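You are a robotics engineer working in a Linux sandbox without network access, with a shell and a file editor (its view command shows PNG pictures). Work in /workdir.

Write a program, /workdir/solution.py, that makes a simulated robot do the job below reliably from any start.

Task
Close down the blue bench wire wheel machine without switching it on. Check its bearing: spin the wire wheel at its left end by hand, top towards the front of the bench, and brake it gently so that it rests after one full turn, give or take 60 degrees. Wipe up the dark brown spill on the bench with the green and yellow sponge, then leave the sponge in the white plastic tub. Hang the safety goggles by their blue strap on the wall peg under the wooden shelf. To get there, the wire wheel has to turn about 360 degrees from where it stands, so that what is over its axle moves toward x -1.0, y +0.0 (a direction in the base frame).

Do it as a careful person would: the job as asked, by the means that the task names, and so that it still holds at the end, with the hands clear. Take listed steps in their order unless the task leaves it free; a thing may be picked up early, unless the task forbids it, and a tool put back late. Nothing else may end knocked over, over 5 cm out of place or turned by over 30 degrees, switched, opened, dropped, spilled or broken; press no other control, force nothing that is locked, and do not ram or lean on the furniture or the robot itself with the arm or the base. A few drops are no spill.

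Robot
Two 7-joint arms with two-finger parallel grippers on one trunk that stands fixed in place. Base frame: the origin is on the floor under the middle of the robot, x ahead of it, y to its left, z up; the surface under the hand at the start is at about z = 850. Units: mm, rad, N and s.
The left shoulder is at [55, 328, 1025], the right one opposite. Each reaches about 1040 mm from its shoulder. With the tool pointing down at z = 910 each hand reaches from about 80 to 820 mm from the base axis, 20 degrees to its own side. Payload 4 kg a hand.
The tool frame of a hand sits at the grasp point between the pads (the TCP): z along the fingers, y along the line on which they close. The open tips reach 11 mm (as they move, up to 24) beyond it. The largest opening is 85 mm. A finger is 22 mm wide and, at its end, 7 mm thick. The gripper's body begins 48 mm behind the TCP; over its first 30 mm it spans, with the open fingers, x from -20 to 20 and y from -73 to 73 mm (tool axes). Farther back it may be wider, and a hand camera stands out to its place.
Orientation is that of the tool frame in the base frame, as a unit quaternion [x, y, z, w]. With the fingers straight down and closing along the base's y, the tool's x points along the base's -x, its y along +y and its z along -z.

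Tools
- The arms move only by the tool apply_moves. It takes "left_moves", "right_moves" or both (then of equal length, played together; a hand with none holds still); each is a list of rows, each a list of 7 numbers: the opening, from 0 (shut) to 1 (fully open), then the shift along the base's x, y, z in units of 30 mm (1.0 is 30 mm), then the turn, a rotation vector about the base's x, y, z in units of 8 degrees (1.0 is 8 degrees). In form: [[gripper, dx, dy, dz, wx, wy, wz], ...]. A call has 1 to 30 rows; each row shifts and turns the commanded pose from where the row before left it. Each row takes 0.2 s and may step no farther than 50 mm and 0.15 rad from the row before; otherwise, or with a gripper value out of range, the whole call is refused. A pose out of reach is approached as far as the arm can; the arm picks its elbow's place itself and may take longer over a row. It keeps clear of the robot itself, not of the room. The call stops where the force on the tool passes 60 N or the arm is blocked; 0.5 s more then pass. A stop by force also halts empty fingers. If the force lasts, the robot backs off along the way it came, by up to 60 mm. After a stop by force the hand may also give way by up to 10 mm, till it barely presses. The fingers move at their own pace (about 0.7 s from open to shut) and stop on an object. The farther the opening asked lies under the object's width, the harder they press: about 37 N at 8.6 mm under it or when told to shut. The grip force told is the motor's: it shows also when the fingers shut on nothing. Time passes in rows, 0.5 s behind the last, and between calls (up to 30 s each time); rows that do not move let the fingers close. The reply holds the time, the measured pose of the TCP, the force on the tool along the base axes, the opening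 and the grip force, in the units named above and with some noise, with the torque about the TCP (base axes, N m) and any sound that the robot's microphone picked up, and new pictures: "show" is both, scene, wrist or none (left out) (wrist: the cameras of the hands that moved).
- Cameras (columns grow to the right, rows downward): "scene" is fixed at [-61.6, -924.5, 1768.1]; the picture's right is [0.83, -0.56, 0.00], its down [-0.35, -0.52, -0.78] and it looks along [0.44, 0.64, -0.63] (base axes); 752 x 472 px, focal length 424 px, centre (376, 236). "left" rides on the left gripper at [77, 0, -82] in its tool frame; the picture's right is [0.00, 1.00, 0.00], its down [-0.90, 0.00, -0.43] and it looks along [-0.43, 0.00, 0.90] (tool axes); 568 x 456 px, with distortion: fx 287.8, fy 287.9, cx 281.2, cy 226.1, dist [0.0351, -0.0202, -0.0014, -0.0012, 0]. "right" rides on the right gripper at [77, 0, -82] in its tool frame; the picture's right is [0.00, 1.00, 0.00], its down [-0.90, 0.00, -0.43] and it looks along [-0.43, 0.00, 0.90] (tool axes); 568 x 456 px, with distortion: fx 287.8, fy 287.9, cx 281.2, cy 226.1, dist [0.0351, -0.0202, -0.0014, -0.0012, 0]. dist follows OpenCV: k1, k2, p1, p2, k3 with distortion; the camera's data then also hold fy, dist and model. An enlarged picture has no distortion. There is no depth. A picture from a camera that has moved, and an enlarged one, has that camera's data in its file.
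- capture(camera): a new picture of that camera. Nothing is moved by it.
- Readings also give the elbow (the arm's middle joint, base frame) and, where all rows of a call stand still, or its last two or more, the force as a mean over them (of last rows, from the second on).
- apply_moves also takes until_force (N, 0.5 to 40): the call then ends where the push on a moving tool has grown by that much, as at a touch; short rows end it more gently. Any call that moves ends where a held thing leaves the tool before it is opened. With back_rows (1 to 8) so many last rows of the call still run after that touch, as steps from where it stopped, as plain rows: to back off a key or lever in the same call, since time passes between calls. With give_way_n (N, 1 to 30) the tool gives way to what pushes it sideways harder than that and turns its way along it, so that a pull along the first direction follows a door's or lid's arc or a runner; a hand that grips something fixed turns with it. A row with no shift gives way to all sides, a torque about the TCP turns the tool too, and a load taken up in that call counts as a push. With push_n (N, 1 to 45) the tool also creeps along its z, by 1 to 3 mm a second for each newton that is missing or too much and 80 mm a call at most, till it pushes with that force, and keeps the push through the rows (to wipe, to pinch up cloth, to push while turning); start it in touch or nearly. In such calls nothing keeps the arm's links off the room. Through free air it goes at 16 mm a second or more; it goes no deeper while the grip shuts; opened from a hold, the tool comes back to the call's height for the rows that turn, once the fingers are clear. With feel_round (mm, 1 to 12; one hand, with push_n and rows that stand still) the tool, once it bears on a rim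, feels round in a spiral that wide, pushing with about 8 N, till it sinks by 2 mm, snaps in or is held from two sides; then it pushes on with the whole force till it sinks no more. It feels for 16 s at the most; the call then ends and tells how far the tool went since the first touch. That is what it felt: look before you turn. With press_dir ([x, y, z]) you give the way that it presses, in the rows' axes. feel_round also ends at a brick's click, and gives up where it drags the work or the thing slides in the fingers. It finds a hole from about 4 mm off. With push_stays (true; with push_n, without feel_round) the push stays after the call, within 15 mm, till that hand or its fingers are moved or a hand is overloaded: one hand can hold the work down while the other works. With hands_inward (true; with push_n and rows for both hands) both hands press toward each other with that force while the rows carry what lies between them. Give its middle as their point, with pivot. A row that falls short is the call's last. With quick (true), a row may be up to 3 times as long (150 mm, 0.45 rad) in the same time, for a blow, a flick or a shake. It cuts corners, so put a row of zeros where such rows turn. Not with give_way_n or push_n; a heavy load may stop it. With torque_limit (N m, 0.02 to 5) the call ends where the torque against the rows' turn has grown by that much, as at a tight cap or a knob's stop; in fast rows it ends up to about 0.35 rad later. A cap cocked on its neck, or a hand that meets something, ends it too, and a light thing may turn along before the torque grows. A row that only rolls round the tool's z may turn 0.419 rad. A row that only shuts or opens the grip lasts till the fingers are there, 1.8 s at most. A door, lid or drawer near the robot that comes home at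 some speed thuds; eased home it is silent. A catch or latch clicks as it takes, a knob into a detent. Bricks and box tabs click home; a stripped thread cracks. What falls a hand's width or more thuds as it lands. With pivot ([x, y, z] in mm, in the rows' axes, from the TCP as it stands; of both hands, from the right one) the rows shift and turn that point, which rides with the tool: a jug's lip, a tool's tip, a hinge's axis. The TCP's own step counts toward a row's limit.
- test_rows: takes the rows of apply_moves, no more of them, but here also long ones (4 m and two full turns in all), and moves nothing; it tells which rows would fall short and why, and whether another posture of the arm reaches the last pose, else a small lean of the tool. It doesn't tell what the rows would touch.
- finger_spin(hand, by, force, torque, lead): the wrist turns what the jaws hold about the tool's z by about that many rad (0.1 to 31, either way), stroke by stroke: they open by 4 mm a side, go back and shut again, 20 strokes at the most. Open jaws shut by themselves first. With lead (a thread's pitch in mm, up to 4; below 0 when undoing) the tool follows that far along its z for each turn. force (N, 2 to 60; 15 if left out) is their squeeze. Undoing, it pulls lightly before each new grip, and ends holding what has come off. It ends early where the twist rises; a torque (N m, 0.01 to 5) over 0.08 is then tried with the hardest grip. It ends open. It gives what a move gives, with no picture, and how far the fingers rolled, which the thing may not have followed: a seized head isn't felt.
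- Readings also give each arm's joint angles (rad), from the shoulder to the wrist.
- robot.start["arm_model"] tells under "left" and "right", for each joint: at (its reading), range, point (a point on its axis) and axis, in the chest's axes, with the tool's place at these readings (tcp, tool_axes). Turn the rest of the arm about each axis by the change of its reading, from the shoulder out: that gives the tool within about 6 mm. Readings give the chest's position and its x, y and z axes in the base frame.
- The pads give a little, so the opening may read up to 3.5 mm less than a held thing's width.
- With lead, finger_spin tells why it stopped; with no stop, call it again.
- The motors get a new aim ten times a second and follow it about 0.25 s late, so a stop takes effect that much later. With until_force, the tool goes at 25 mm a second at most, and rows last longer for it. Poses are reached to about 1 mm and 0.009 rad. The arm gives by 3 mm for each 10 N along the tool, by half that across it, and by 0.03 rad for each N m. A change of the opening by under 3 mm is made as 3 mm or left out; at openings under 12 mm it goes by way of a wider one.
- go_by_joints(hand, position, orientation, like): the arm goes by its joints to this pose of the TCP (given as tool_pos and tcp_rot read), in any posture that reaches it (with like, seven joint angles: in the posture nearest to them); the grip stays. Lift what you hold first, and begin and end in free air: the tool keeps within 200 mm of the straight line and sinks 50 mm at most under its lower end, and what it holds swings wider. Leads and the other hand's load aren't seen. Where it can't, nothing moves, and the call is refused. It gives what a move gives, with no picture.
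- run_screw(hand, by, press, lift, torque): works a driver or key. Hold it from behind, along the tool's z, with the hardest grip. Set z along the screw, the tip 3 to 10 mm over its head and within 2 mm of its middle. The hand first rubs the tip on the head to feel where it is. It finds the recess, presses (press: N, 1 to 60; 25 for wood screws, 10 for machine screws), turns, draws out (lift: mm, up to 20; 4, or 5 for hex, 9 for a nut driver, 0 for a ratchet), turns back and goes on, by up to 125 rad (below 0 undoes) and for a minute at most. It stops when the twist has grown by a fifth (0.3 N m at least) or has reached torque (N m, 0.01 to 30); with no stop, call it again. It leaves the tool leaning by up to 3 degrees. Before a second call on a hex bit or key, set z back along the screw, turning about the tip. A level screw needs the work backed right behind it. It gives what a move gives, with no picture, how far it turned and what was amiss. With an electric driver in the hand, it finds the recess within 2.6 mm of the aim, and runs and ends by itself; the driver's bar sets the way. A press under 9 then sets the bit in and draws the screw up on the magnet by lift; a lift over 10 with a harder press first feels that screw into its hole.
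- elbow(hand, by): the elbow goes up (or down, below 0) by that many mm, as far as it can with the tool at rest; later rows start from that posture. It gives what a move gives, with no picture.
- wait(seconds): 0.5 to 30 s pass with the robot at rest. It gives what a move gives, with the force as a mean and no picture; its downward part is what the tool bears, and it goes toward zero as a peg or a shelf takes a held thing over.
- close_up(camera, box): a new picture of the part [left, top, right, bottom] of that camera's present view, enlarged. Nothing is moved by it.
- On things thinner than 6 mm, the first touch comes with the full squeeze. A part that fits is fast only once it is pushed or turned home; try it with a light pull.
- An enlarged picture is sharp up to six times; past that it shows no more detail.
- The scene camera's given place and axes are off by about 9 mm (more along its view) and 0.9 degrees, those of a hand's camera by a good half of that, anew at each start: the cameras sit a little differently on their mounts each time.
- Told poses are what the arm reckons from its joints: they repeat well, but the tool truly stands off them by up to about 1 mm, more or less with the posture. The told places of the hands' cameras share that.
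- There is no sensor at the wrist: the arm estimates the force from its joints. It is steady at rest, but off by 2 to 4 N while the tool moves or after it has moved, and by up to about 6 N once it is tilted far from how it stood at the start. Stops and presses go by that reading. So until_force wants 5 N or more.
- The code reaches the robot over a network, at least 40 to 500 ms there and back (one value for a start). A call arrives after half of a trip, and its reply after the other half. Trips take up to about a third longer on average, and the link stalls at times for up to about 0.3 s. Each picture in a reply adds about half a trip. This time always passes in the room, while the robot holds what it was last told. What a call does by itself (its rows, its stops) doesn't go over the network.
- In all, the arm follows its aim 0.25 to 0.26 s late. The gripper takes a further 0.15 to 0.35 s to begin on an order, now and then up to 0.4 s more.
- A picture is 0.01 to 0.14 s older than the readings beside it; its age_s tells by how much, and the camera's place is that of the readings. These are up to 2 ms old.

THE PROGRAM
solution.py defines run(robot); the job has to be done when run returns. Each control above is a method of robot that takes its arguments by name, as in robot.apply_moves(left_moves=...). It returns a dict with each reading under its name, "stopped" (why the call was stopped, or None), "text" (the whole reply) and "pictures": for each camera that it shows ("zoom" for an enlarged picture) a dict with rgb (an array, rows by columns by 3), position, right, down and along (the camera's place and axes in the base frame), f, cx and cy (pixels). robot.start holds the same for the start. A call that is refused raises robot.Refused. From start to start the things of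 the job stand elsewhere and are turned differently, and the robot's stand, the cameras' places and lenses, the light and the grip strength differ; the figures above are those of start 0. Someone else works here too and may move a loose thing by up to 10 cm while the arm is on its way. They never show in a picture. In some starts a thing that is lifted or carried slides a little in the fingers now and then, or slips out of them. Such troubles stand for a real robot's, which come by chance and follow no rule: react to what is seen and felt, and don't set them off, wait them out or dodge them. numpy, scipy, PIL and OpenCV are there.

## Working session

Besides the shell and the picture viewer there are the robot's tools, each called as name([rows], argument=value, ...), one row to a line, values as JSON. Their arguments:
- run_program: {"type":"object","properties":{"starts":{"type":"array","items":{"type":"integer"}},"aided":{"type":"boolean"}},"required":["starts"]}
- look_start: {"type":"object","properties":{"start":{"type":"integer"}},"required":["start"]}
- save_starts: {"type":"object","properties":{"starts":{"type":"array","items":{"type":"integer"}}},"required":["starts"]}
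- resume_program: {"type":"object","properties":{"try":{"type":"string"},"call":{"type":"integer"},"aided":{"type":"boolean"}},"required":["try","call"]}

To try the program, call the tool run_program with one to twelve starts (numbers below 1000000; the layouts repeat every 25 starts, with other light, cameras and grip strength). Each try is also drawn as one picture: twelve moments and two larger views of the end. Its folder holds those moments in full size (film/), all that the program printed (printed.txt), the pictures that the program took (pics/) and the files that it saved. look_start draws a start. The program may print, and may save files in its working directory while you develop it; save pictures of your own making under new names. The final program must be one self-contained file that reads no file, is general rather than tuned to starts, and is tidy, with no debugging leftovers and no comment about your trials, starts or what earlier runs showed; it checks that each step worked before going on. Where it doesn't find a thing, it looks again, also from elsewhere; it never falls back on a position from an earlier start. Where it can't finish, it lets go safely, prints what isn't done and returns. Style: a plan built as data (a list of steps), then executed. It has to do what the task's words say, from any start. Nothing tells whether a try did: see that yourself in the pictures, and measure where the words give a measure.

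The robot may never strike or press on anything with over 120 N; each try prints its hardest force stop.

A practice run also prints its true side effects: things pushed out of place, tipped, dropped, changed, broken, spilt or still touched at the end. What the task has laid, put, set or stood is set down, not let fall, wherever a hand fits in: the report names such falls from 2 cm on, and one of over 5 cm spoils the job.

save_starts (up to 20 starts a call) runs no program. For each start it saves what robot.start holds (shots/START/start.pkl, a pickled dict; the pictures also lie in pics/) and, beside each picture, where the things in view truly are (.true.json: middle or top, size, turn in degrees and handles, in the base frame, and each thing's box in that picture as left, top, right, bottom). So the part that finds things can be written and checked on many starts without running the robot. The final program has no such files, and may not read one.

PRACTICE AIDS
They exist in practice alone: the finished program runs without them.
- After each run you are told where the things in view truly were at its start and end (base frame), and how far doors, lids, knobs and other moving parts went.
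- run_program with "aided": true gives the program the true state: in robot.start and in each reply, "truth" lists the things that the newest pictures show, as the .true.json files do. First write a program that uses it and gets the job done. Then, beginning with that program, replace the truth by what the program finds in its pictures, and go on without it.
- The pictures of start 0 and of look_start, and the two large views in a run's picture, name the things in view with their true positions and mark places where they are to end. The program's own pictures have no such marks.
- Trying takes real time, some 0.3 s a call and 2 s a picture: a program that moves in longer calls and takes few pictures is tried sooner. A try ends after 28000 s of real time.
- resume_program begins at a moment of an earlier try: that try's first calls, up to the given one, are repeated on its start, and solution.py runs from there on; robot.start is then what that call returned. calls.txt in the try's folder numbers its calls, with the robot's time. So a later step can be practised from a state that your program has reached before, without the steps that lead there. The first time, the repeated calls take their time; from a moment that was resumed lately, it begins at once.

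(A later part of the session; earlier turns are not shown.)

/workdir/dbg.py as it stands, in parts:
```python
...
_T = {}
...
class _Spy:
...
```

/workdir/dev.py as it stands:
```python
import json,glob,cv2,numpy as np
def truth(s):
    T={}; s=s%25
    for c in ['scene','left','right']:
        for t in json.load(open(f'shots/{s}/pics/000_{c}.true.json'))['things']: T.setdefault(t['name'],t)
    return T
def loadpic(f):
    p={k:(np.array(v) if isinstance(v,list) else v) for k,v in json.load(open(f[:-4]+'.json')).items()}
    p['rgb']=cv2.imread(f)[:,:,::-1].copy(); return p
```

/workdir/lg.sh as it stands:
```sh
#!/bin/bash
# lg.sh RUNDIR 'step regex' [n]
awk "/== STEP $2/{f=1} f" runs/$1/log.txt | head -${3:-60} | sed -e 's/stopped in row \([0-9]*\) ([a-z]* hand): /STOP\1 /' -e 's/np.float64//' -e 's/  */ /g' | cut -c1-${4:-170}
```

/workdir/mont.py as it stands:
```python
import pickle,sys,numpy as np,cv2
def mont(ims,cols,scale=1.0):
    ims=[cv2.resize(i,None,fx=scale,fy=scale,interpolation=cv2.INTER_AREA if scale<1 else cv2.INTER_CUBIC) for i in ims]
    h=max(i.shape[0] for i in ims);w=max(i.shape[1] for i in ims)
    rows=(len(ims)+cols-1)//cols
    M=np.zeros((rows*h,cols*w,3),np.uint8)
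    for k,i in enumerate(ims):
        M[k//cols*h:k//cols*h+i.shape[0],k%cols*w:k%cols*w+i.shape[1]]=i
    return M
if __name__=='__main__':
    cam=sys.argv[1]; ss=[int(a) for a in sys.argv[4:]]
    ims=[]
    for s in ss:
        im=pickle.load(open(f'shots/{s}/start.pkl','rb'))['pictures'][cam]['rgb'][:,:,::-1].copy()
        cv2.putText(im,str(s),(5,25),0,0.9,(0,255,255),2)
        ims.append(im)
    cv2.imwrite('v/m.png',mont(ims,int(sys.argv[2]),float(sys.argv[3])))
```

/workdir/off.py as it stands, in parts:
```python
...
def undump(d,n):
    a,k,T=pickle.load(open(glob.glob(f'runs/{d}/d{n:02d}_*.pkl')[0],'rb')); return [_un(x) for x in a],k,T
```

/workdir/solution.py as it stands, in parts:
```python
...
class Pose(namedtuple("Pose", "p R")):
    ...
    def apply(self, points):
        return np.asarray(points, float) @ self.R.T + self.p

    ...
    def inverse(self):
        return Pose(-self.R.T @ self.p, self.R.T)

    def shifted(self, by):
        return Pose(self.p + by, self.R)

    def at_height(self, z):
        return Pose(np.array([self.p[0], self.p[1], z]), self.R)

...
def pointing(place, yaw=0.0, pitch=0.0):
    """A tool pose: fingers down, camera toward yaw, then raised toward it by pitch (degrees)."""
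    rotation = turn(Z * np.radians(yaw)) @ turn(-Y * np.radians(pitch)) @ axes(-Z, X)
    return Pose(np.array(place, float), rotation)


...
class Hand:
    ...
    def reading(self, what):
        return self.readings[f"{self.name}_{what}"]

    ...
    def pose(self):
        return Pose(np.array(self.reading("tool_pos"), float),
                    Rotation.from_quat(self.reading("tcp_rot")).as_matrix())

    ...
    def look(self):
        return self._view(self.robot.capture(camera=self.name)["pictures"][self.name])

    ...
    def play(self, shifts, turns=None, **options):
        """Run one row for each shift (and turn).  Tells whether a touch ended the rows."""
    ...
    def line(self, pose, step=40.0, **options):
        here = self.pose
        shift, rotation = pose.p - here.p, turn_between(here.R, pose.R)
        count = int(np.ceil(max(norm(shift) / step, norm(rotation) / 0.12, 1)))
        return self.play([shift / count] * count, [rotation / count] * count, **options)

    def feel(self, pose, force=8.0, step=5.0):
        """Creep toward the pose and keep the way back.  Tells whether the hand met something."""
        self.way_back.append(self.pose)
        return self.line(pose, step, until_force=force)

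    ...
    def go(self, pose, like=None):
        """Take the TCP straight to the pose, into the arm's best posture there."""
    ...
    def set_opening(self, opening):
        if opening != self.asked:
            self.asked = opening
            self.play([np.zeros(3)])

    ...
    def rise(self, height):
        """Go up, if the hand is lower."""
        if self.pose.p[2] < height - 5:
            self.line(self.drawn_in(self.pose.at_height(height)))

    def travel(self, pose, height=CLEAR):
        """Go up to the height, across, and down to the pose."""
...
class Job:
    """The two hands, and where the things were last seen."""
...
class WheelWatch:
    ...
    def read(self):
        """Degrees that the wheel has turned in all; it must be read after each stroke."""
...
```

View /workdir/v/m.png

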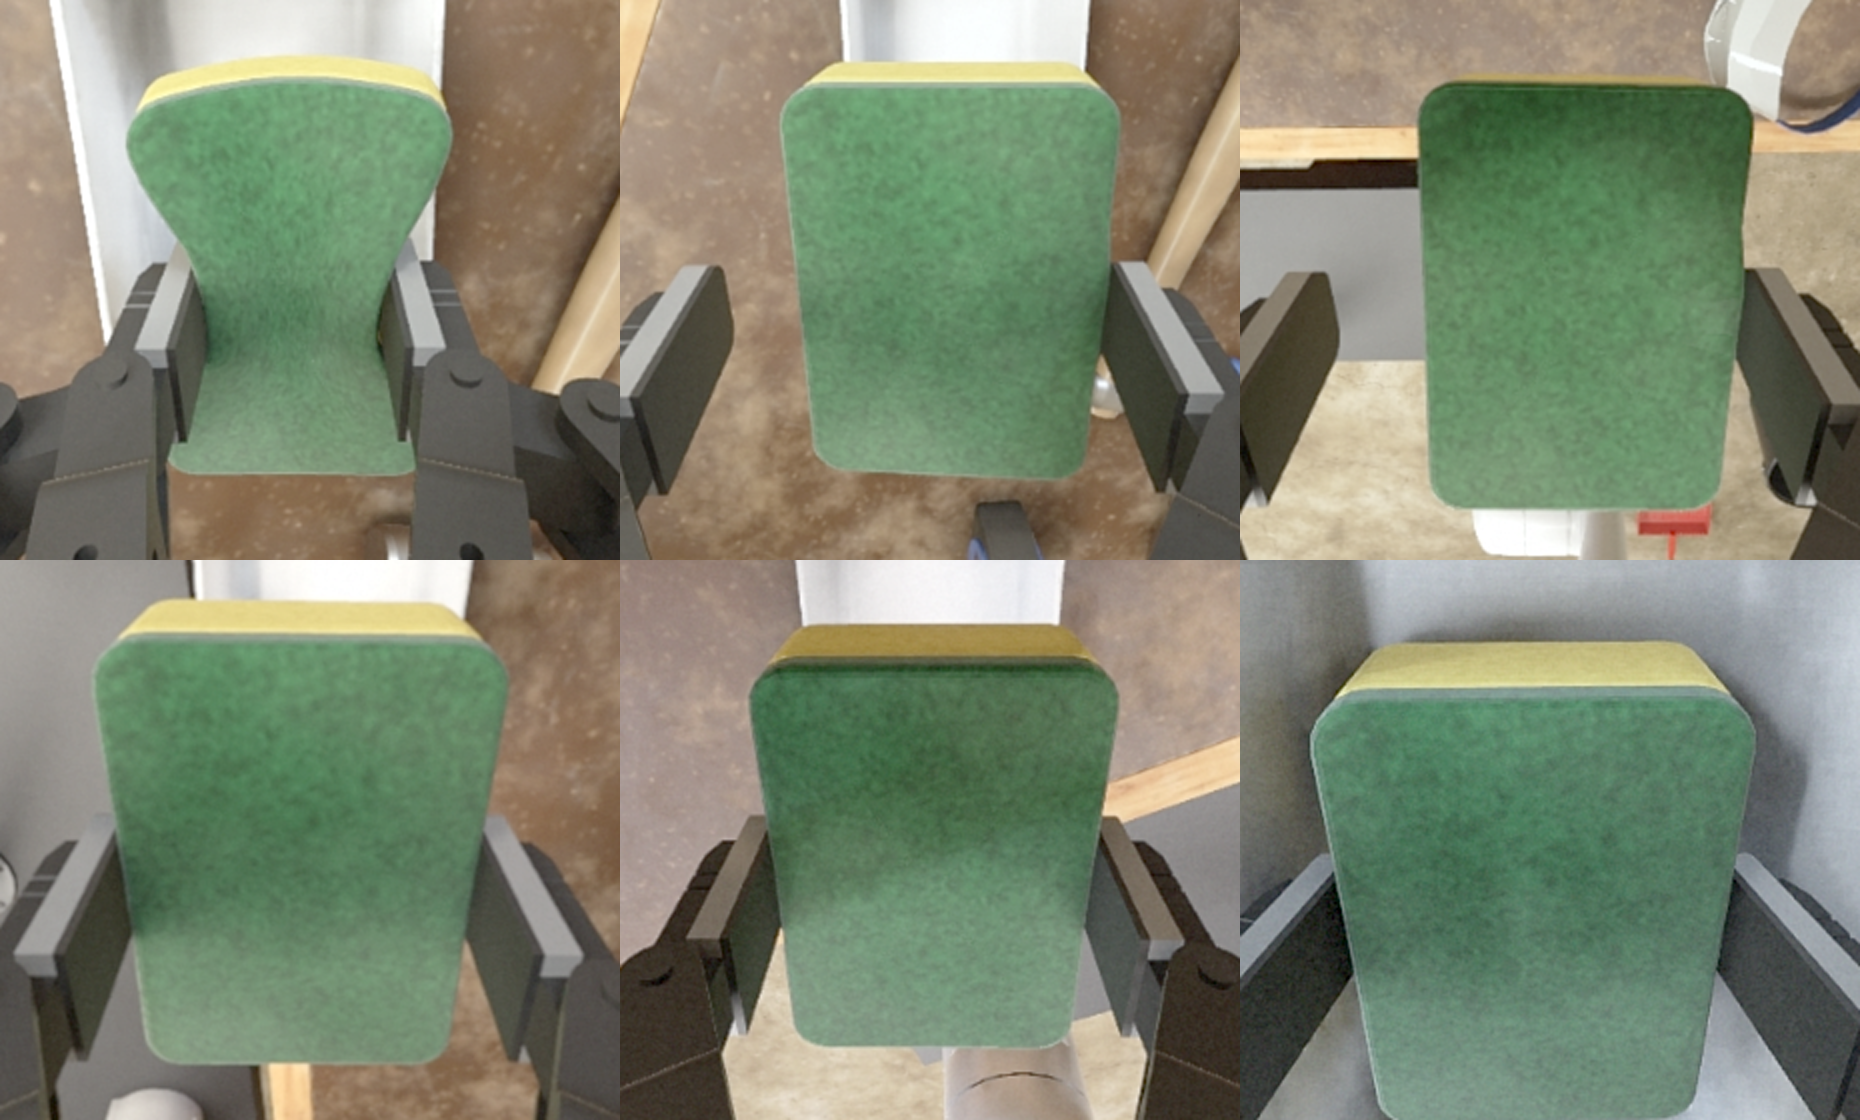

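```bash
cd /workdir && cat > e7.py <<'E'

def run(robot):
    robot=_Spy(robot); job=Job(robot); h=job.right
    def sp():
        h.look(); t=_T['sponge']; k=np.array(t['corners']); a=k[1]-k[0]; b=k[2]-k[1]; d=a if np.hypot(*a[:2])>np.hypot(*b[:2]) else b
        return np.array(t['centre']), np.degrees(np.arctan2(d[1],d[0]))
    h.travel(pointing([350,-2,1050],0),1100)
    c,yaw=sp(); yaw=(yaw+90)%180-90
    for depth,op in TRIALS:
        c,y2=sp(); yaw+= (y2-yaw+90)%180-90
        h.set_opening(85)
        if h.pose.p[2]>950: h.go(pointing([c[0],c[1],950],yaw))
        g=pointing([c[0],c[1],882-depth],yaw)
        h.line(g.at_height(h.pose.p[2])); h.line(g,step=20)
        h.set_opening(op); gf=h.reading('grip_force'); w=h.reading('gripper_width')
        h.line(g.shifted(20*Z)); c1,_=sp(); o1=h.pose.inverse().apply(c1)
        h.feel(g.shifted(-10*Z)); h.way_back=[]
        y=g.R[:,1]*20
        h.play([y,-y,-y,y,y,-y,-y,y],push_n=8.0); zp=h.pose.p[2]
        h.line(g.shifted(20*Z)); c2,_=sp(); o2=h.pose.inverse().apply(c2)
        h.line(h.pose.shifted((866+4-c2[2])*Z))
        res=[]
        for o in (63.6,85):
            h.set_opening(o); c3,_=sp(); res.append((round(c3[2]-866),round(h.pose.inverse().apply(c3)[1])))
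        h.line(h.pose.shifted(12*Z)); c4,_=sp()
        print(f"depth {depth} op {op} w {w} g {gf} inhand {o1} press z {zp:.1f} after {o2} (lift,side) {res} stuck {c4[2]-866:.0f}")
        h.line(h.pose.shifted(-16*Z))
TRIALS=[(1,36),(-5,36),(-2,36),(4,36),(7,36),(1,44),(-5,44),(4,44),(7,44),(1,50),(-3,50),(7,50),(1,36)]
E
cat src/*.py dbg.py e7.py > solution.py
```

```text
(no output)
```

run_program(starts=[3], aided=true)

```text
start 3: the program ran to its end; ended at 278 s after 238 calls; force stops 0; side effects: sponge is still touched; picture: runs/019_start3/film.png
truly, at the start (base frame, mm): wire wheel middle [700.0, -148.0, 980.0], turned to 0.0 degrees (shut 0.0, open 360.0); sponge middle [388.0, -2.0, 866.0]; plastic tub middle [266.0, 411.0, 873.0], turned -99.0 degrees; safety goggles middle [587.0, -465.0, 887.0], turned -154.0 degrees; tape measure middle [530.0, 254.0, 883.0], turned -70.0 degrees; hammer middle [530.0, 534.0, 866.0], turned -86.0 degrees; wire wheel switch middle [617.0, -238.0, 885.0], turned to -0.0 degrees (shut 0.0, open 35.0); pliers middle [642.0, 352.0, 858.0], turned -85.0 degrees; steel bar middle [490.0, -20.0, 856.0], turned -90.0 degrees; nut middle [665.0, 132.0, 868.0], turned -121.0 degrees; wing nut middle [684.0, 156.0, 874.0], turned -157.0 degrees; steel bar middle [540.0, -20.0, 856.0], turned -87.0 degrees
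truly, at the end (base frame, mm): wire wheel middle [700.0, -148.0, 980.0], turned to 0.0 degrees (shut 0.0, open 360.0); sponge middle [396.0, -45.0, 867.0]; plastic tub middle [266.0, 411.0, 873.0], turned -99.0 degrees; safety goggles middle [587.0, -465.0, 887.0], turned -154.0 degrees; steel bar middle [490.0, -20.0, 856.0], turned -90.0 degrees; steel bar middle [540.0, -20.0, 856.0], turned -87.0 degrees; wire wheel switch middle [617.0, -238.0, 885.0], turned to -0.0 degrees (shut 0.0, open 35.0); tape measure middle [530.0, 254.0, 883.0], turned -70.0 degrees; washer middle [672.0, 102.0, 865.0], turned 128.0 degrees; hammer middle [530.0, 534.0, 866.0], turned -86.0 degrees; bolt middle [698.0, 126.0, 873.0], turned 90.0 degrees; steel parts dish middle [700.0, 124.0, 871.0], turned -90.0 degrees; wing nut middle [684.0, 156.0, 874.0], turned -157.0 degrees; pliers middle [642.0, 352.0, 858.0], turned -85.0 degrees; nut middle [716.0, 156.0, 868.0], turned -84.0 degrees; washer middle [735.0, 132.0, 865.0], turned -75.0 degrees
truly, parts that move: wire wheel turns from 0 (shut) to 360 (open) degrees: 0 at the start, 0 to 0 on the way, 0 at the end; wire wheel switch turns from 0 (shut) to 35 (open) degrees: -0 at the start, -0 to -0 on the way, -0 at the end
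depth 1 op 36 w 37.7 g 9.6 inhand [-0.3  0.3 24.7] press z 881.6 after [ 0.2  0.9 24.6] (lift,side) [(0, 1), (5, -10)] stuck 18
depth -5 op 36 w 38.4 g 7.6 inhand [ 0.6 -0.1 33.8] press z 889.0 after [ 0.5  0.2 33.2] (lift,side) [(0, 3), (0, 3)] stuck 0
depth -2 op 36 w 37.9 g 8.9 inhand [ 0.   1.1 26.6] press z 884.5 after [ 0.5  0.9 26.8] (lift,side) [(0, 1), (0, 1)] stuck 0
depth 4 op 36 w 37.2 g 10.9 inhand [-0.6  1.2 20.5] press z 879.1 after [ 0.1  0.6 20.1] (lift,side) [(0, 1), (0, 1)] stuck 0
depth 7 op 36 w 37.7 g 10.5 inhand [-0.   1.4 15.5] press z 875.5 after [ 0.7  1.3 15.8] (lift,side) [(0, 1), (0, 1)] stuck 0
depth 1 op 44 w 43.7 g 7.8 inhand [-0.9  0.9 22.5] press z 879.7 after [-0.7  0.9 21.4] (lift,side) [(0, 1), (0, 1)] stuck 0
depth -5 op 44 w 43.2 g 7.0 inhand [ 0.6  1.4 27.8] press z 884.9 after [ 0.4  0.7 27.6] (lift,side) [(0, 1), (0, 1)] stuck 0
depth 4 op 44 w 46.3 g 7.4 inhand [ 0.5  0.9 17.8] press z 875.8 after [ 0.3  0.5 17.3] (lift,side) [(0, 1), (0, 1)] stuck 0
depth 7 op 44 w 45.6 g 7.5 inhand [-0.6  0.4 14.3] press z 873.3 after [-0.5  1.4 13.4] (lift,side) [(0, 1), (0, 1)] stuck 0
depth 1 op 50 w 50.9 g 5.5 inhand [ 0.3  1.3 21.9] press z 876.5 after [-0.   1.6 18.5] (lift,side) [(0, 2), (0, 2)] stuck 0
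depth -3 op 50 w 51.1 g 5.4 inhand [-0.1  1.4 23.3] press z 880.0 after [-1.1  0.6 21.5] (lift,side) [(0, 1), (0, 1)] stuck 0
depth 7 op 50 w 52.1 g 5.9 inhand [-0.5  1.1 12.8] press z 870.8 after [ 0.4  1.2 10.7] (lift,side) [(0, 2), (0, 2)] stuck 0
depth 1 op 36 w 37.2 g 10.5 inhand [-0.9  1.  23.8] press z 881.4 after [-1.4  0.5 24.3] (lift,side) [(0, 1), (3, -10)] stuck 15
```

```bash
cd /workdir && python - <<'E'
s=open('e7.py').read()
s=s.replace("h.play([y,-y,-y,y,y,-y,-y,y],push_n=8.0)","h.play([y,-y,-y,-y,y,y,y,-y]*3+[-x,x,x,-x],push_n=8.0)").replace("y=g.R[:,1]*20","y=g.R[:,1]*20; x=g.R[:,0]*15")
s=s.replace("(63.6,85)","(64.5,85)")
s=s[:s.index('TRIALS=[')]+"TRIALS=[(2,36),(3,36),(0,36),(-1,36),(5,36),(-2,42),(-1,42),(0,42),(1,42),(2,42),(3,42),(4,42),(5,42),(6,42),(-2,46),(0,46),(2,46),(4,46),(4,40),(5,40)]\n"
s=s.replace("g=pointing([c[0],c[1],882-depth],yaw)","g=pointing([c[0],c[1],882-depth],yaw); home=pointing([370,0,882-depth],yaw)")
s=s.replace("h.feel(g.shifted(-10*Z))","g=home; h.line(g.shifted(20*Z)); h.feel(g.shifted(-10*Z))")
open('e7.py','w').write(s)
E
cat src/*.py dbg.py e7.py > solution.py
```

```text
(no output)
```

run_program(starts=[28], aided=true)

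```text
start 28: the program ran to its end; ended at 423 s after 384 calls; force stops 0; side effects: none; picture: runs/020_start28/film.png
truly, at the start (base frame, mm): wire wheel middle [700.0, -148.0, 980.0], turned to 0.0 degrees (shut 0.0, open 360.0); sponge middle [388.0, -2.0, 866.0]; plastic tub middle [266.0, 411.0, 873.0], turned -99.0 degrees; safety goggles middle [587.0, -465.0, 887.0], turned -154.0 degrees; tape measure middle [530.0, 254.0, 883.0], turned -70.0 degrees; hammer middle [530.0, 534.0, 866.0], turned -86.0 degrees; wire wheel switch middle [617.0, -238.0, 885.0], turned to -0.0 degrees (shut 0.0, open 35.0); pliers middle [642.0, 352.0, 858.0], turned -85.0 degrees; steel bar middle [490.0, -20.0, 856.0], turned -90.0 degrees; nut middle [665.0, 132.0, 868.0], turned -121.0 degrees; wing nut middle [684.0, 156.0, 874.0], turned -157.0 degrees; steel bar middle [540.0, -20.0, 856.0], turned -87.0 degrees
truly, at the end (base frame, mm): wire wheel middle [700.0, -148.0, 980.0], turned to 0.0 degrees (shut 0.0, open 360.0); sponge middle [367.0, -1.0, 866.0]; plastic tub middle [266.0, 411.0, 873.0], turned -99.0 degrees; safety goggles middle [587.0, -465.0, 887.0], turned -154.0 degrees; steel bar middle [490.0, -20.0, 856.0], turned -90.0 degrees; steel bar middle [540.0, -20.0, 856.0], turned -87.0 degrees; tape measure middle [530.0, 254.0, 883.0], turned -70.0 degrees; washer middle [672.0, 102.0, 865.0], turned 128.0 degrees; hammer middle [530.0, 534.0, 866.0], turned -86.0 degrees; nut middle [665.0, 132.0, 868.0], turned -121.0 degrees; wire wheel switch middle [617.0, -238.0, 885.0], turned to -0.0 degrees (shut 0.0, open 35.0); nut middle [700.0, 88.0, 868.0], turned 139.0 degrees; bolt middle [698.0, 126.0, 873.0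], turned 90.0 degrees; wing nut middle [684.0, 156.0, 874.0], turned -157.0 degrees; steel parts dish middle [700.0, 124.0, 871.0], turned -90.0 degrees; nut middle [722.0, 116.0, 873.0], turned -129.0 degrees
truly, parts that move: wire wheel turns from 0 (shut) to 360 (open) degrees: 0 at the start, 0 to 0 on the way, 0 at the end; wire wheel switch turns from 0 (shut) to 35 (open) degrees: -0 at the start, -0 to -0 on the way, -0 at the end
nd [ 0.4 -0.1 22. ] press z 879.5 after [ 0.5 -0.1 20.8] (lift,side) [(0, 0), (0, 0)] stuck 0
depth 3 op 36 w 38.9 g 10.3 inhand [-1.1  0.  21.1] press z 879.0 after [-0.7 -0.4 21.2] (lift,side) [(0, -1), (0, -1)] stuck 0
depth 0 op 36 w 38.4 g 10.2 inhand [-0.2  0.  23.6] press z 880.9 after [ 0.4 -0.3 23.6] (lift,side) [(0, 0), (0, 0)] stuck 0
depth -1 op 36 w 38.4 g 9.0 inhand [-0.7 -0.3 25.1] press z 881.7 after [-0.7 -1.1 25.3] (lift,side) [(0, 0), (0, 0)] stuck 0
depth 5 op 36 w 37.9 g 10.8 inhand [-0.1 -0.3 18.2] press z 876.4 after [ 0.4 -0.8 16.5] (lift,side) [(0, 0), (0, 0)] stuck 0
depth -2 op 42 w 43.9 g 7.0 inhand [-0.4 -0.6 25. ] press z 882.4 after [-0.7 -0.1 25.4] (lift,side) [(0, 0), (3, -12)] stuck 13
depth -1 op 42 w 43.7 g 7.6 inhand [-1.6 -1.  25.3] press z 882.0 after [-0.7 -0.8 25.2] (lift,side) [(0, 0), (0, 0)] stuck 0
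depth 0 op 42 w 43.9 g 8.2 inhand [ 0.3 -0.3 22.4] press z 880.1 after [ 0.3 -0.7 22.5] (lift,side) [(0, -1), (0, 0)] stuck 0
depth 1 op 42 w 43.9 g 7.8 inhand [ 1.1 -0.5 21.6] press z 878.2 after [ 1.2 -0.4 20.1] (lift,side) [(0, -1), (0, -1)] stuck 0
depth 2 op 42 w 43.9 g 8.1 inhand [-0.2 -0.3 19.9] press z 877.1 after [ 0.1 -1.3 18.2] (lift,side) [(0, -1), (0, -1)] stuck 0
depth 3 op 42 w 43.9 g 8.1 inhand [ 0.8 -0.5 19.8] press z 877.3 after [ 0.8 -0.7 18.1] (lift,side) [(0, -1), (0, -1)] stuck 0
depth 4 op 42 w 43.9 g 8.5 inhand [ 0.5 -0.6 18.4] press z 875.7 after [ 1.7  0.  16. ] (lift,side) [(0, -1), (0, -1)] stuck 0
depth 5 op 42 w 43.9 g 7.8 inhand [-0.2 -0.3 16.9] press z 874.3 after [ 0.3 -0.6 14.4] (lift,side) [(0, 0), (0, 0)] stuck 0
depth 6 op 42 w 43.9 g 8.6 inhand [ 0.6 -0.6 15.5] press z 872.9 after [-0.1 -0.7 12.5] (lift,side) [(0, 0), (0, 0)] stuck 0
depth -2 op 46 w 47.5 g 6.7 inhand [-1.4 -0.5 23. ] press z 878.7 after [-1.4 -0.6 21.1] (lift,side) [(0, -1), (0, -1)] stuck 0
depth 0 op 46 w 48.0 g 7.0 inhand [ 0.2 -0.8 23.2] press z 876.7 after [ 0.4 -0.5 18.3] (lift,side) [(0, 0), (0, 0)] stuck 0
depth 2 op 46 w 48.0 g 6.8 inhand [-0.4 -0.3 19.7] press z 874.8 after [-0.6 -0.2 15.1] (lift,side) [(0, -1), (0, -1)] stuck 0
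depth 4 op 46 w 48.5 g 7.3 inhand [-1.1 -0.3 17.2] press z 872.7 after [-1.2 -0.5 13.3] (lift,side) [(0, -1), (0, -1)] stuck 0
depth 4 op 40 w 42.5 g 8.4 inhand [ 0.3  0.1 17.9] press z 876.7 after [ 0.3 -0.4 17.4] (lift,side) [(0, -1), (0, -1)] stuck 0
depth 5 op 40 w 42.5 g 9.5 inhand [ 0.4 -0.2 16.7] press z 875.1 after [-0.8 -0.3 15.3] (lift,side) [(0, -1), (0, -1)] stuck 0
```

```bash
cd /workdir && python - <<'E'
s=open('e7.py').read()
i=s.index("        h.line(h.pose.shifted(12*Z)); c4"); j=s.index('TRIALS=[')
s=s[:i]+'''        out=[]
        if res[1][0]>1:
            for dz in (8,12):
                h.set_opening(65); c3,_=sp(); z0=h.pose.p[2]-(c3[2]-866)
                h.line(h.pose.at_height(z0-dz),step=5); f=h.reading('contact_force')[2]
                h.line(h.pose.at_height(z0+10)); c4,_=sp(); out.append((dz,f,round(c4[2]-866)))
                if c4[2]<869: break
        print(f"d {depth} op {op} inhand {o1[2]:.1f} after {o2[2]:.1f} {res} pushoff {out}")
'''+"TRIALS=[(1,36),(1,36),(0.5,36),(0,36),(1.5,36),(1,36),(-1,40),(-1.5,42),(0,38),(1,36),(0.5,36),(1,36)]\n"
s=s.replace("]*3+[-x,x,x,-x]","]")
open('e7.py','w').write(s)
E
cat src/*.py dbg.py e7.py > solution.py
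```

```text
(no output)
```

run_program(starts=[3], aided=true)

```text
start 3: the program ran to its end; ended at 269 s after 218 calls; force stops 0; side effects: none; picture: runs/021_start3/film.png
truly, at the start (base frame, mm): wire wheel middle [700.0, -148.0, 980.0], turned to 0.0 degrees (shut 0.0, open 360.0); sponge middle [388.0, -2.0, 866.0]; plastic tub middle [266.0, 411.0, 873.0], turned -99.0 degrees; safety goggles middle [587.0, -465.0, 887.0], turned -154.0 degrees; tape measure middle [530.0, 254.0, 883.0], turned -70.0 degrees; hammer middle [530.0, 534.0, 866.0], turned -86.0 degrees; wire wheel switch middle [617.0, -238.0, 885.0], turned to -0.0 degrees (shut 0.0, open 35.0); pliers middle [642.0, 352.0, 858.0], turned -85.0 degrees; steel bar middle [490.0, -20.0, 856.0], turned -90.0 degrees; nut middle [665.0, 132.0, 868.0], turned -121.0 degrees; wing nut middle [684.0, 156.0, 874.0], turned -157.0 degrees; steel bar middle [540.0, -20.0, 856.0], turned -87.0 degrees
truly, at the end (base frame, mm): wire wheel middle [700.0, -148.0, 980.0], turned to 0.0 degrees (shut 0.0, open 360.0); sponge middle [368.0, 1.0, 866.0]; plastic tub middle [266.0, 411.0, 873.0], turned -99.0 degrees; safety goggles middle [587.0, -465.0, 887.0], turned -154.0 degrees; steel bar middle [490.0, -20.0, 856.0], turned -90.0 degrees; steel bar middle [540.0, -20.0, 856.0], turned -87.0 degrees; tape measure middle [530.0, 254.0, 883.0], turned -70.0 degrees; washer middle [672.0, 102.0, 865.0], turned 128.0 degrees; hammer middle [530.0, 534.0, 866.0], turned -86.0 degrees; wire wheel switch middle [617.0, -238.0, 885.0], turned to -0.0 degrees (shut 0.0, open 35.0); bolt middle [698.0, 126.0, 873.0], turned 90.0 degrees; wing nut middle [684.0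, 156.0, 874.0], turned -157.0 degrees; steel parts dish middle [700.0, 124.0, 871.0], turned -90.0 degrees; pliers middle [642.0, 352.0, 858.0], turned -85.0 degrees; nut middle [716.0, 156.0, 868.0], turned -84.0 degrees; washer middle [735.0, 132.0, 865.0], turned -75.0 degrees
truly, parts that move: wire wheel turns from 0 (shut) to 360 (open) degrees: 0 at the start, 0 to 0 on the way, 0 at the end; wire wheel switch turns from 0 (shut) to 35 (open) degrees: -0 at the start, -0 to -0 on the way, -0 at the end
d 1 op 36 inhand 24.8 after 23.5 [(0, 2), (5, -9)] pushoff [(8, -1.7, 8), (12, -0.9, 0)]
d 1 op 36 inhand 24.7 after 24.3 [(0, 2), (0, 2)] pushoff []
d 0.5 op 36 inhand 24.8 after 24.2 [(0, 2), (5, 12)] pushoff [(8, 1.6, 0)]
d 0 op 36 inhand 24.8 after 25.4 [(0, 2), (0, 2)] pushoff []
d 1.5 op 36 inhand 22.9 after 23.4 [(0, 1), (0, 1)] pushoff []
d 1 op 36 inhand 24.3 after 24.0 [(0, 1), (0, 1)] pushoff []
d -1 op 40 inhand 25.5 after 25.5 [(0, 0), (0, 0)] pushoff []
d -1.5 op 42 inhand 25.5 after 24.5 [(0, 2), (0, 2)] pushoff []
d 0 op 38 inhand 24.6 after 23.8 [(0, 1), (5, 12)] pushoff [(8, -0.3, 0)]
d 1 op 36 inhand 24.2 after 23.9 [(0, 1), (0, 1)] pushoff []
d 0.5 op 36 inhand 25.2 after 25.3 [(0, 0), (0, 0)] pushoff []
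d 1 op 36 inhand 24.2 after 24.3 [(0, 1), (0, 1)] pushoff []
```

```bash
cd /workdir && python - <<'E'
s=open('e7.py').read()
i=s.index("        h.line(h.pose.shifted((866+4-c2[2])*Z))"); j=s.index('TRIALS=[')
s=s[:i]+'''        h.feel(g.shifted(-14*Z)); h.way_back=[]; zt=h.pose.p[2]
        if up: h.line(h.pose.shifted(up*Z))
        h.set_opening(rel)
        if down: h.line(h.pose.shifted(-down*Z),step=5)
        h.line(h.pose.shifted((25+down)*Z)); c4,_=sp()
        print(f"d{depth} op{op} up{up} rel{rel} dn{down}: in {o1[2]:.1f} {o2[2]:.1f} zt {zt:.0f} w {h.reading('gripper_width')} lifted {c4[2]-866:.0f}")
        if c4[2]>868: h.line(h.pose.shifted(-35*Z))
'''+"TRIALS=[(d,37,up,rel,dn) for d in (4,5.5,3) for up,rel,dn in ((0,65,0),(4,65,0),(0,65,5),(0,67,0),(0,63,0))]+[(1,36,0,65,0),(1,36,0,65,5),(1,36,0,65,8),(1,36,0,65,5)]\n"
s=s.replace("for depth,op in","for depth,op,up,rel,down in").replace("h.play([y,-y,-y,-y,y,y,y,-y]","h.play([y,-y,-y,-y,y,y,y,-y]*3")
open('e7.py','w').write(s)
E
cat src/*.py dbg.py e7.py > solution.py
```

```text
(no output)
```

run_program(starts=[3], aided=true)

```text
start 3: the program ran to its end; ended at 480 s after 326 calls; force stops 0; side effects: none; picture: runs/022_start3/film.png
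truly, at the start (base frame, mm): wire wheel middle [700.0, -148.0, 980.0], turned to 0.0 degrees (shut 0.0, open 360.0); sponge middle [388.0, -2.0, 866.0]; plastic tub middle [266.0, 411.0, 873.0], turned -99.0 degrees; safety goggles middle [587.0, -465.0, 887.0], turned -154.0 degrees; tape measure middle [530.0, 254.0, 883.0], turned -70.0 degrees; hammer middle [530.0, 534.0, 866.0], turned -86.0 degrees; wire wheel switch middle [617.0, -238.0, 885.0], turned to -0.0 degrees (shut 0.0, open 35.0); pliers middle [642.0, 352.0, 858.0], turned -85.0 degrees; steel bar middle [490.0, -20.0, 856.0], turned -90.0 degrees; nut middle [665.0, 132.0, 868.0], turned -121.0 degrees; wing nut middle [684.0, 156.0, 874.0], turned -157.0 degrees; steel bar middle [540.0, -20.0, 856.0], turned -87.0 degrees
truly, at the end (base frame, mm): wire wheel middle [700.0, -148.0, 980.0], turned to 0.0 degrees (shut 0.0, open 360.0); sponge middle [368.0, 0.0, 866.0]; plastic tub middle [266.0, 411.0, 873.0], turned -99.0 degrees; safety goggles middle [587.0, -465.0, 887.0], turned -154.0 degrees; steel bar middle [490.0, -20.0, 856.0], turned -90.0 degrees; steel bar middle [540.0, -20.0, 856.0], turned -87.0 degrees; tape measure middle [530.0, 254.0, 883.0], turned -70.0 degrees; washer middle [672.0, 102.0, 865.0], turned 128.0 degrees; hammer middle [530.0, 534.0, 866.0], turned -86.0 degrees; wire wheel switch middle [617.0, -238.0, 885.0], turned to -0.0 degrees (shut 0.0, open 35.0); bolt middle [698.0, 126.0, 873.0], turned 90.0 degrees; wing nut middle [684.0, 156.0, 874.0], turned -157.0 degrees; steel parts dish middle [700.0, 124.0, 871.0], turned -90.0 degrees; pliers middle [642.0, 352.0, 858.0], turned -85.0 degrees; nut middle [716.0, 156.0, 868.0], turned -84.0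 degrees; washer middle [735.0, 132.0, 865.0], turned -75.0 degrees
truly, parts that move: wire wheel turns from 0 (shut) to 360 (open) degrees: 0 at the start, 0 to 0 on the way, 0 at the end; wire wheel switch turns from 0 (shut) to 35 (open) degrees: -0 at the start, -0 to -0 on the way, -0 at the end
d4 op37 up0 rel65 dn0: in 19.5 19.2 zt 882 w 65.5 lifted 8
d4 op37 up4 rel65 dn0: in 19.3 18.0 zt 881 w 65.5 lifted 14
d4 op37 up0 rel65 dn5: in 19.9 19.7 zt 883 w 65.5 lifted 11
d4 op37 up0 rel67 dn0: in 18.6 18.8 zt 881 w 67.7 lifted 0
d4 op37 up0 rel63 dn0: in 20.2 18.8 zt 882 w 63.1 lifted 26
d5.5 op37 up0 rel65 dn0: in 17.7 15.4 zt 880 w 64.8 lifted 25
d5.5 op37 up4 rel65 dn0: in 18.0 15.5 zt 879 w 65.5 lifted 7
d5.5 op37 up0 rel65 dn5: in 18.0 16.6 zt 879 w 64.8 lifted 30
d5.5 op37 up0 rel67 dn0: in 17.5 17.3 zt 880 w 66.7 lifted 0
d5.5 op37 up0 rel63 dn0: in 16.3 15.7 zt 879 w 64.1 lifted 26
d3 op37 up0 rel65 dn0: in 20.9 19.9 zt 883 w 65.5 lifted 0
d3 op37 up4 rel65 dn0: in 20.2 19.1 zt 882 w 65.5 lifted 0
d3 op37 up0 rel65 dn5: in 21.9 21.0 zt 884 w 65.5 lifted 0
d3 op37 up0 rel67 dn0: in 20.8 19.7 zt 886 w 67.7 lifted 0
d3 op37 up0 rel63 dn0: in 21.2 20.7 zt 885 w 63.6 lifted 26
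d1 op36 up0 rel65 dn0: in 24.1 23.9 zt 888 w 65.5 lifted 0
d1 op36 up0 rel65 dn5: in 24.0 23.7 zt 886 w 64.8 lifted 30
d1 op36 up0 rel65 dn8: in 23.5 23.7 zt 886 w 65.5 lifted 0
d1 op36 up0 rel65 dn5: in 24.7 24.1 zt 888 w 65.5 lifted 0
```

```bash
cd /workdir && ./lg.sh 014_start205 leave 16 140; sed -n '215,232p' runs/018_start410/log.txt | cut -c1-140; for r in 202 203 204 206 207 208 209 210 213 214 220; do ./lg.sh 014_start$r leave 40 100 | grep -A1 "w 3[0-9].* g.*" | grep -B1 "w [67][0-9]\." | cut -c1-75 | tail -1; done
```

```text
== STEP leave the sponge in the tub
 107 t195 go r [ 307.5 -1.8 1062.7] F [ 0.7 -2.4 -0.4] w 38.1 g 6.9 q [ 0.9 0.3 -0.1 1.4 0. 1.5 -0.8] 
 108 t199 go r [ 237.4 229.7 1060.6] F [ 0. -1.7 0. ] w 38.1 g 7.0 q [ 1.2 0.7 -0. 0.8 0. 1.6 0.2] 
 109 t200 ap r [255.5 287.2 964.7] F [-0.7 -1.9 -0.4] w 38.1 g 7.1 q [ 1.3 0.9 -0. 0.7 0. 1.6 0.2] 
 110 capture {'camera': 'right'}
# dump 2
# best_sighting find_tub [253.9 285.5 850. ] yaw 85 trust 0.49 None
 111 t201 ap r [254. 284.5 964.4] F [-0.2 -2.8 0. ] w 38.1 g 7.6 q [ 1.2 0.9 -0. 0.7 0. 1.5 0.2] 
 112 t205 ap r [253.7 287.5 890. ] F [-0.7 -2.9 4.5] w 38.5 g 8.8 q [ 1.3 0.9 -0. 0.9 0. 1.3 0.2] {'until_force': 8.0} STOP19 the force on t
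 113 t206 ap r [253.6 286.4 887.8] F [-0.4 -2.1 0.8] w 70.0 g 0.1 q [ 1.3 0.9 -0. 0.9 0. 1.3 0.2] 
 114 t207 ap r [253.5 284.2 965.3] F [ 0.3 -2.1 -2.3] w 70.0 g 0.0 q [ 1.3 0.9 -0. 0.7 0. 1.5 0.2] 
 115 t208 ap r [253.4 284.3 964.1] F [-0.4 -2.6 -1.2] w 84.0 g 0.1 q [ 1.3 0.9 -0. 0.7 0. 1.5 0.2] 
 116 t210 ap r [ 239.3 237.2 1050.1] F [ 0.5 -0.9 -1.1] w 84.0 g 0.1 q [ 1.3 0.7 -0. 0.8 0. 1.6 0.2] 
 117 capture {'camera': 'right'}
# dump 3
# best_sighting find_sponge None
 156 t280 ap l [411.4 301.2 965.1] F [-0.4 -0.7 -2.3] w 37.6 g 8.8 q [ 0.1  0.2 -0.   1.9  0.   1.   1.1]  
 157 capture {'camera': 'left'}
# dump 14
# best_sighting find_tub [413.8 299.8 850. ] yaw 115 trust 0.48 None
 158 t282 ap l [414.3 300.1 965.4] F [-0.2 -0.1 -1.9] w 37.6 g 8.9 q [ 0.1  0.2 -0.   1.9 -0.   1.   1.1]  
 159 t286 ap l [414.9 299.1 882.9] F [-0.6  0.5  1.7] w 38.0 g 9.4 q [ 0.1  0.3 -0.   2.  -0.   0.8  1.1] {'until_force': 8.0} stopped in ro
 160 t287 ap l [414.  300.4 886.2] F [ 0.4 -0.1 -1. ] w 37.6 g 9.5 q [ 0.1  0.3 -0.   2.  -0.   0.8  1.1]  
 161 t288 ap l [414.  300.4 886.3] F [ 0.3  0.4 -2.6] w 67.6 g 0.4 q [ 0.1  0.3 -0.   2.  -0.   0.8  1.1]  
 162 t289 ap l [414.2 300.7 899.2] F [-0.4  1.3 -3.1] w 67.6 g 0.1 q [ 0.1  0.3 -0.   2.  -0.   0.8  1.1]  
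 163 t291 ap l [413.9 299.3 898.9] F [ 0.1  1.7 -3.4] w 80.6 g 0.0 q [ 0.1  0.3 -0.   2.  -0.   0.8  1.1]  
 164 t292 ap l [414.7 300.6 965.8] F [ 0.3  0.5 -2.1] w 80.6 g 0.0 q [ 0.1  0.2 -0.   1.9 -0.   1.   1.1]  
 165 t293 ap l [ 414.7  300.5 1050.1] F [-0.3  1.2 -1.7] w 80.6 g 0.0 q [ 0.1  0.1 -0.   1.7 -0.   1.3  1.1]  
 166 capture {'camera': 'left'}
# dump 15
# best_sighting find_sponge None
# dump 16
# best_sighting find_tub None
!! TROUBLE [('carry_out', 1394), ('stow_sponge', 1212)] <run_path>.Trouble: the sponge is not seen in the tub
 119 t242 ap l [402.9 358. 889.3] F [-1.2 -0.5 -2. ] w 70.0 g 0.1 q [ 0.1 0
 134 t280 ap l [265.7 411.1 887.2] F [ 1.7 3.2 -0.3] w 70.4 g 0.0 q [-0.3 0
 112 t240 ap l [413.8 310.9 886.8] F [-1.3 2.6 -1.4] w 70.1 g 0.0 q [ 0. 0.
 134 t226 ap l [242.9 404.6 889.7] F [ 1.1 -0.2 1.6] w 69.9 g 0.4 q [-0.4 0
 127 t224 ap l [328. 360. 891.1] F [ 0.7 -0.8 1.2] w 70.5 g 0.0 q [-0.1 0.2
 127 t224 ap l [244.9 378.3 887.8] F [-1. 0.4 0.6] w 70.1 g 0.0 q [-0.2 0.1
 119 t215 ap l [364.1 286.4 887.5] F [-0.5 -1.5 -0.5] w 70.0 g 0.1 q [ 0.1 
 113 t244 ap r [412.8 305.5 889.5] F [ 0.2 0.3 -1.3] w 69.9 g 0.0 q [ 1. 1.
 134 t267 ap l [229.6 429.7 889.2] F [-0.1 0.7 -1.2] w 70.8 g 0.0 q [-0.5 0
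 136 t247 ap l [247.7 141.3 888.3] F [-1.2 -0.5 0.4] w 70.6 g 0.1 q [ 0.8 0
 130 t259 ap l [371.4 379.9 890.3] F [ 1.3 -1.7 1.9] w 70.4 g 0.0 q [ 0.2 0
```

```bash
cd /workdir && cat > t24.py <<'E'
from off import *
from mont import mont
ims=[]
for d,n in (('018_start410',14),('018_start410',15),('014_start205',2),('014_start205',3)):
    a,k,T=undump(d,n); v=a[1][0]
    im=v.rgb[:,:,::-1].copy(); im=(255*(im/255.)**0.7).astype(np.uint8)
    print(d,n,v.opening,v.tool.p,[(x,T[x]['centre'],T[x].get('tilt')) for x in ('sponge','plastic tub') if x in T])
    ims.append(im)
cv2.imwrite('v/m.png',mont(ims,2,1.3))
E
python t24.py
```

```text
018_start410 14 37.6 [411.4 301.2 965.1] []
018_start410 15 80.6 [ 414.7  300.5 1050.1] []
014_start205 2 38.1 [255.5 287.2 964.7] [('sponge', [255.0, 286.0, 941.0], None), ('plastic tub', [254.0, 285.0, 873.0], 0)]
014_start205 3 84.0 [ 239.3  237.2 1050.1] [('sponge', [238.0, 236.0, 1039.0], None), ('plastic tub', [239.0, 237.0, 1041.0], 1)]
```

View /workdir/v/m.png

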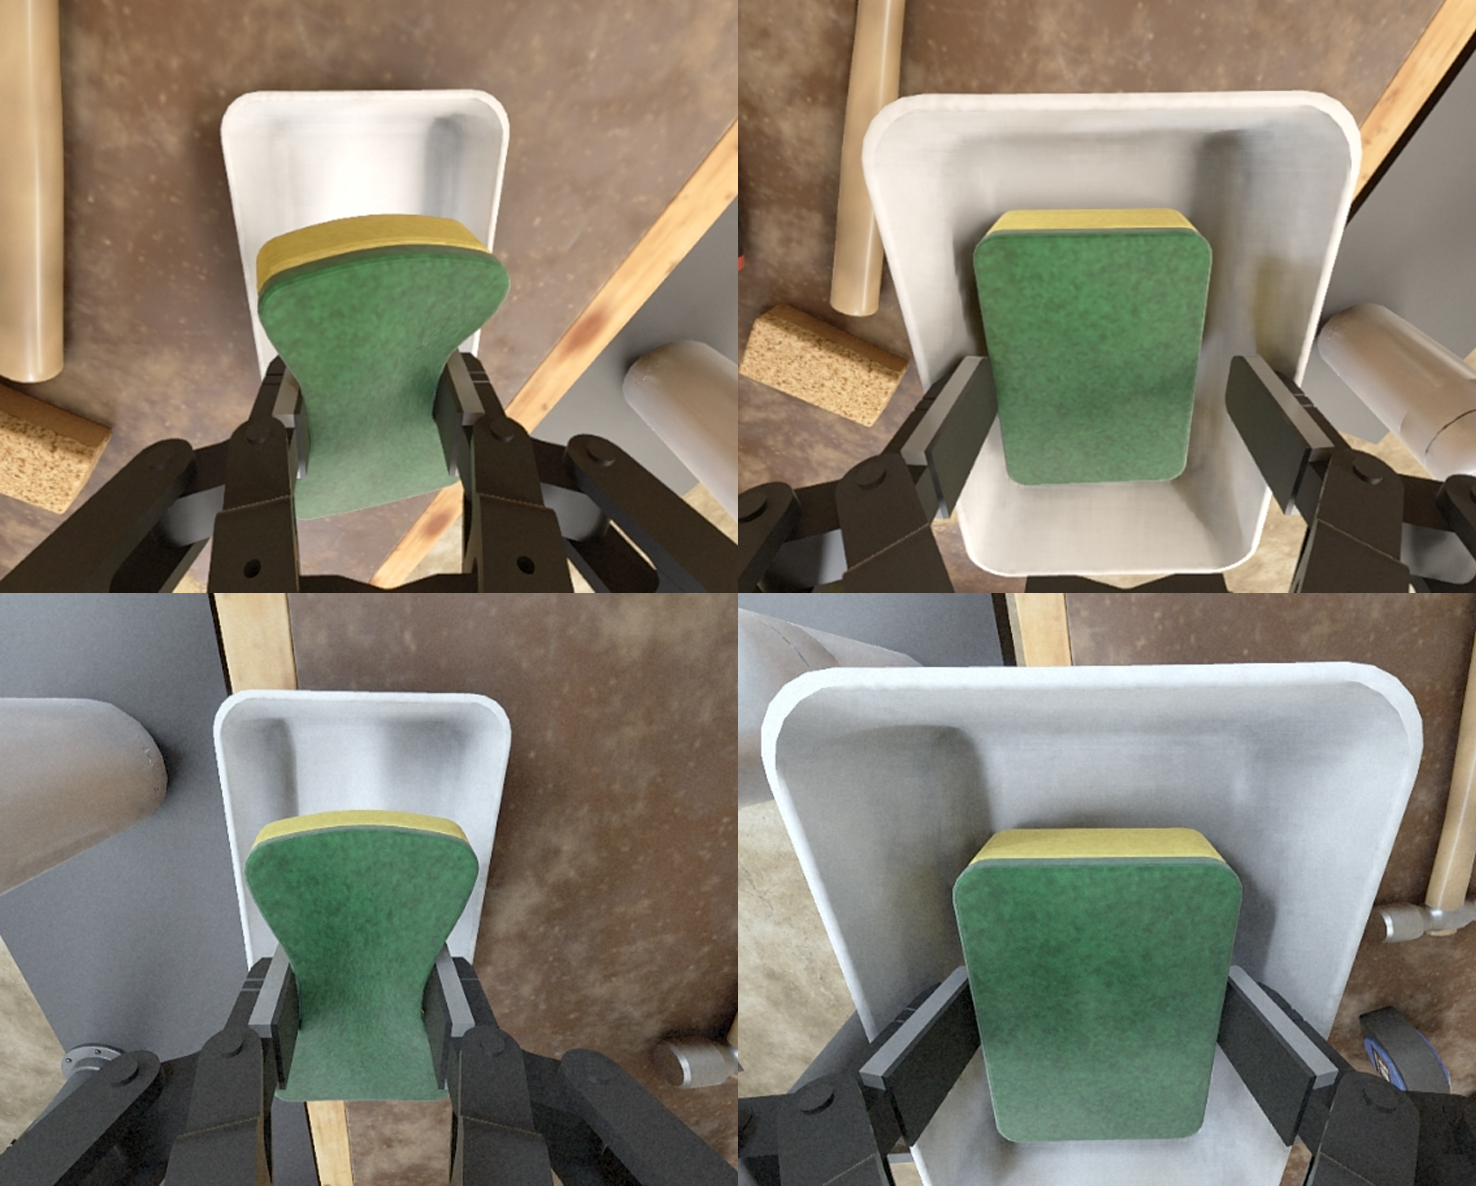

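```bash
cd /workdir && cat > e8.py <<'E'

def run(robot):
    robot=_Spy(robot); job=Job(robot); h=job.left
    def tb():
        h.look(); t=_T['plastic tub']; return np.array(t['centre']), t['yaw']
    h.travel(pointing([340,250,1050],-80),1100)
    for z,ws in ((884,(66,68,70,72,74)),(890,(68,70,72,74,76)),(896,(72,74,76,78,80)),(902,(76,78,80,82,84))):
        o=[]
        for w in ws:
            c,yaw=tb(); h.set_opening(50)
            g=pointing([c[0],c[1],z],yaw)
            h.line(g.at_height(h.pose.p[2])); h.line(g,step=20); zz=h.pose.p[2]
            h.set_opening(w); gf=h.reading('grip_force'); ww=h.reading('gripper_width')
            h.line(g.shifted(8*Z)); c1,_=tb(); o.append((round(zz),ww,gf,round(c1[2]-873)))
            if c1[2]>875:
                h.line(g); break
        print(z,o)
    h.set_opening(50); h.rise(1100)
E
cat src/*.py dbg.py e8.py > solution.py
```

```text
(no output)
```

run_program(starts=[0], aided=true)

```text
start 0: the program ran to its end; ended at 85 s after 85 calls; force stops 0; side effects: sponge was laid on the spill, not wiped over it; picture: runs/023_start0/film.png
truly, at the start (base frame, mm): wire wheel middle [700.0, -348.0, 980.0], turned to 0.0 degrees (shut 0.0, open 360.0); sponge middle [279.0, -116.0, 866.0]; plastic tub middle [355.0, 245.0, 873.0], turned -82.0 degrees; safety goggles middle [334.0, -629.0, 887.0], turned 11.0 degrees; wall peg top [860.0, -300.0, 1304.0], turned -90.0 degrees; steel bar middle [490.0, -220.0, 856.0], turned -90.0 degrees; sanding block middle [530.0, 471.0, 865.0], turned -10.0 degrees; steel bar middle [540.0, -220.0, 856.0], turned -87.0 degrees; hammer middle [530.0, 251.0, 866.0], turned -86.0 degrees; wire wheel switch middle [617.0, -438.0, 885.0],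 turned to -0.0 degrees (shut 0.0, open 35.0); cross screwdriver middle [630.0, 311.0, 865.0], turned -82.0 degrees; flat screwdriver middle [690.0, 311.0, 865.0], turned -93.0 degrees; tape measure middle [530.0, -29.0, 883.0], turned -70.0 degrees; washer middle [672.0, -181.0, 865.0], turned 128.0 degrees; nut middle [665.0, -151.0, 868.0], turned -121.0 degrees; nut middle [700.0, -195.0, 868.0], turned 139.0 degrees
truly, at the end (base frame, mm): wire wheel middle [700.0, -348.0, 980.0], turned to 0.0 degrees (shut 0.0, open 360.0); sponge middle [279.0, -116.0, 866.0]; plastic tub middle [346.0, 305.0, 873.0], turned -81.0 degrees; safety goggles middle [334.0, -629.0, 887.0], turned 11.0 degrees; wall peg top [860.0, -300.0, 1304.0], turned -90.0 degrees; steel bar middle [490.0, -220.0, 856.0], turned -90.0 degrees; hammer middle [530.0, 251.0, 866.0], turned -86.0 degrees; steel bar middle [540.0, -220.0, 856.0], turned -87.0 degrees; sanding block middle [530.0, 471.0, 865.0], turned -10.0 degrees; wire wheel switch middle [617.0, -438.0, 885.0], turned to -0.0 degrees (shut 0.0, open 35.0); cross screwdriver middle [630.0, 311.0, 865.0], turned -82.0 degrees; flat screwdriver middle [690.0, 311.0, 865.0], turned -93.0 degrees; tape measure middle [530.0, -29.0, 883.0], turned -70.0 degrees; washer middle [672.0, -181.0, 865.0], turned 128.0 degrees; nut middle [665.0, -151.0, 868.0], turned -121.0 degrees; pliers middle [642.0, 69.0, 858.0], turned -85.0 degrees
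truly, parts that move: wire wheel turns from 0 (shut) to 360 (open) degrees: 0 at the start, 0 to 0 on the way, 0 at the end; wire wheel switch turns from 0 (shut) to 35 (open) degrees: -0 at the start, -0 to -0 on the way, -0 at the end
884 [(883, 66.4, 0.0, 0), (884, 68.4, 0.0, 0), (885, 69.6, 0.0, 7)]
890 [(889, 68.4, 0.0, 0), (890, 70.4, 0.0, 0), (890, 71.6, 0.1, 8)]
896 [(896, 72.8, 0.1, 0), (896, 74.0, 0.0, 9)]
902 [(902, 76.0, 0.1, 0), (902, 77.5, 0.0, 0), (902, 79.6, 0.1, 7)]
```

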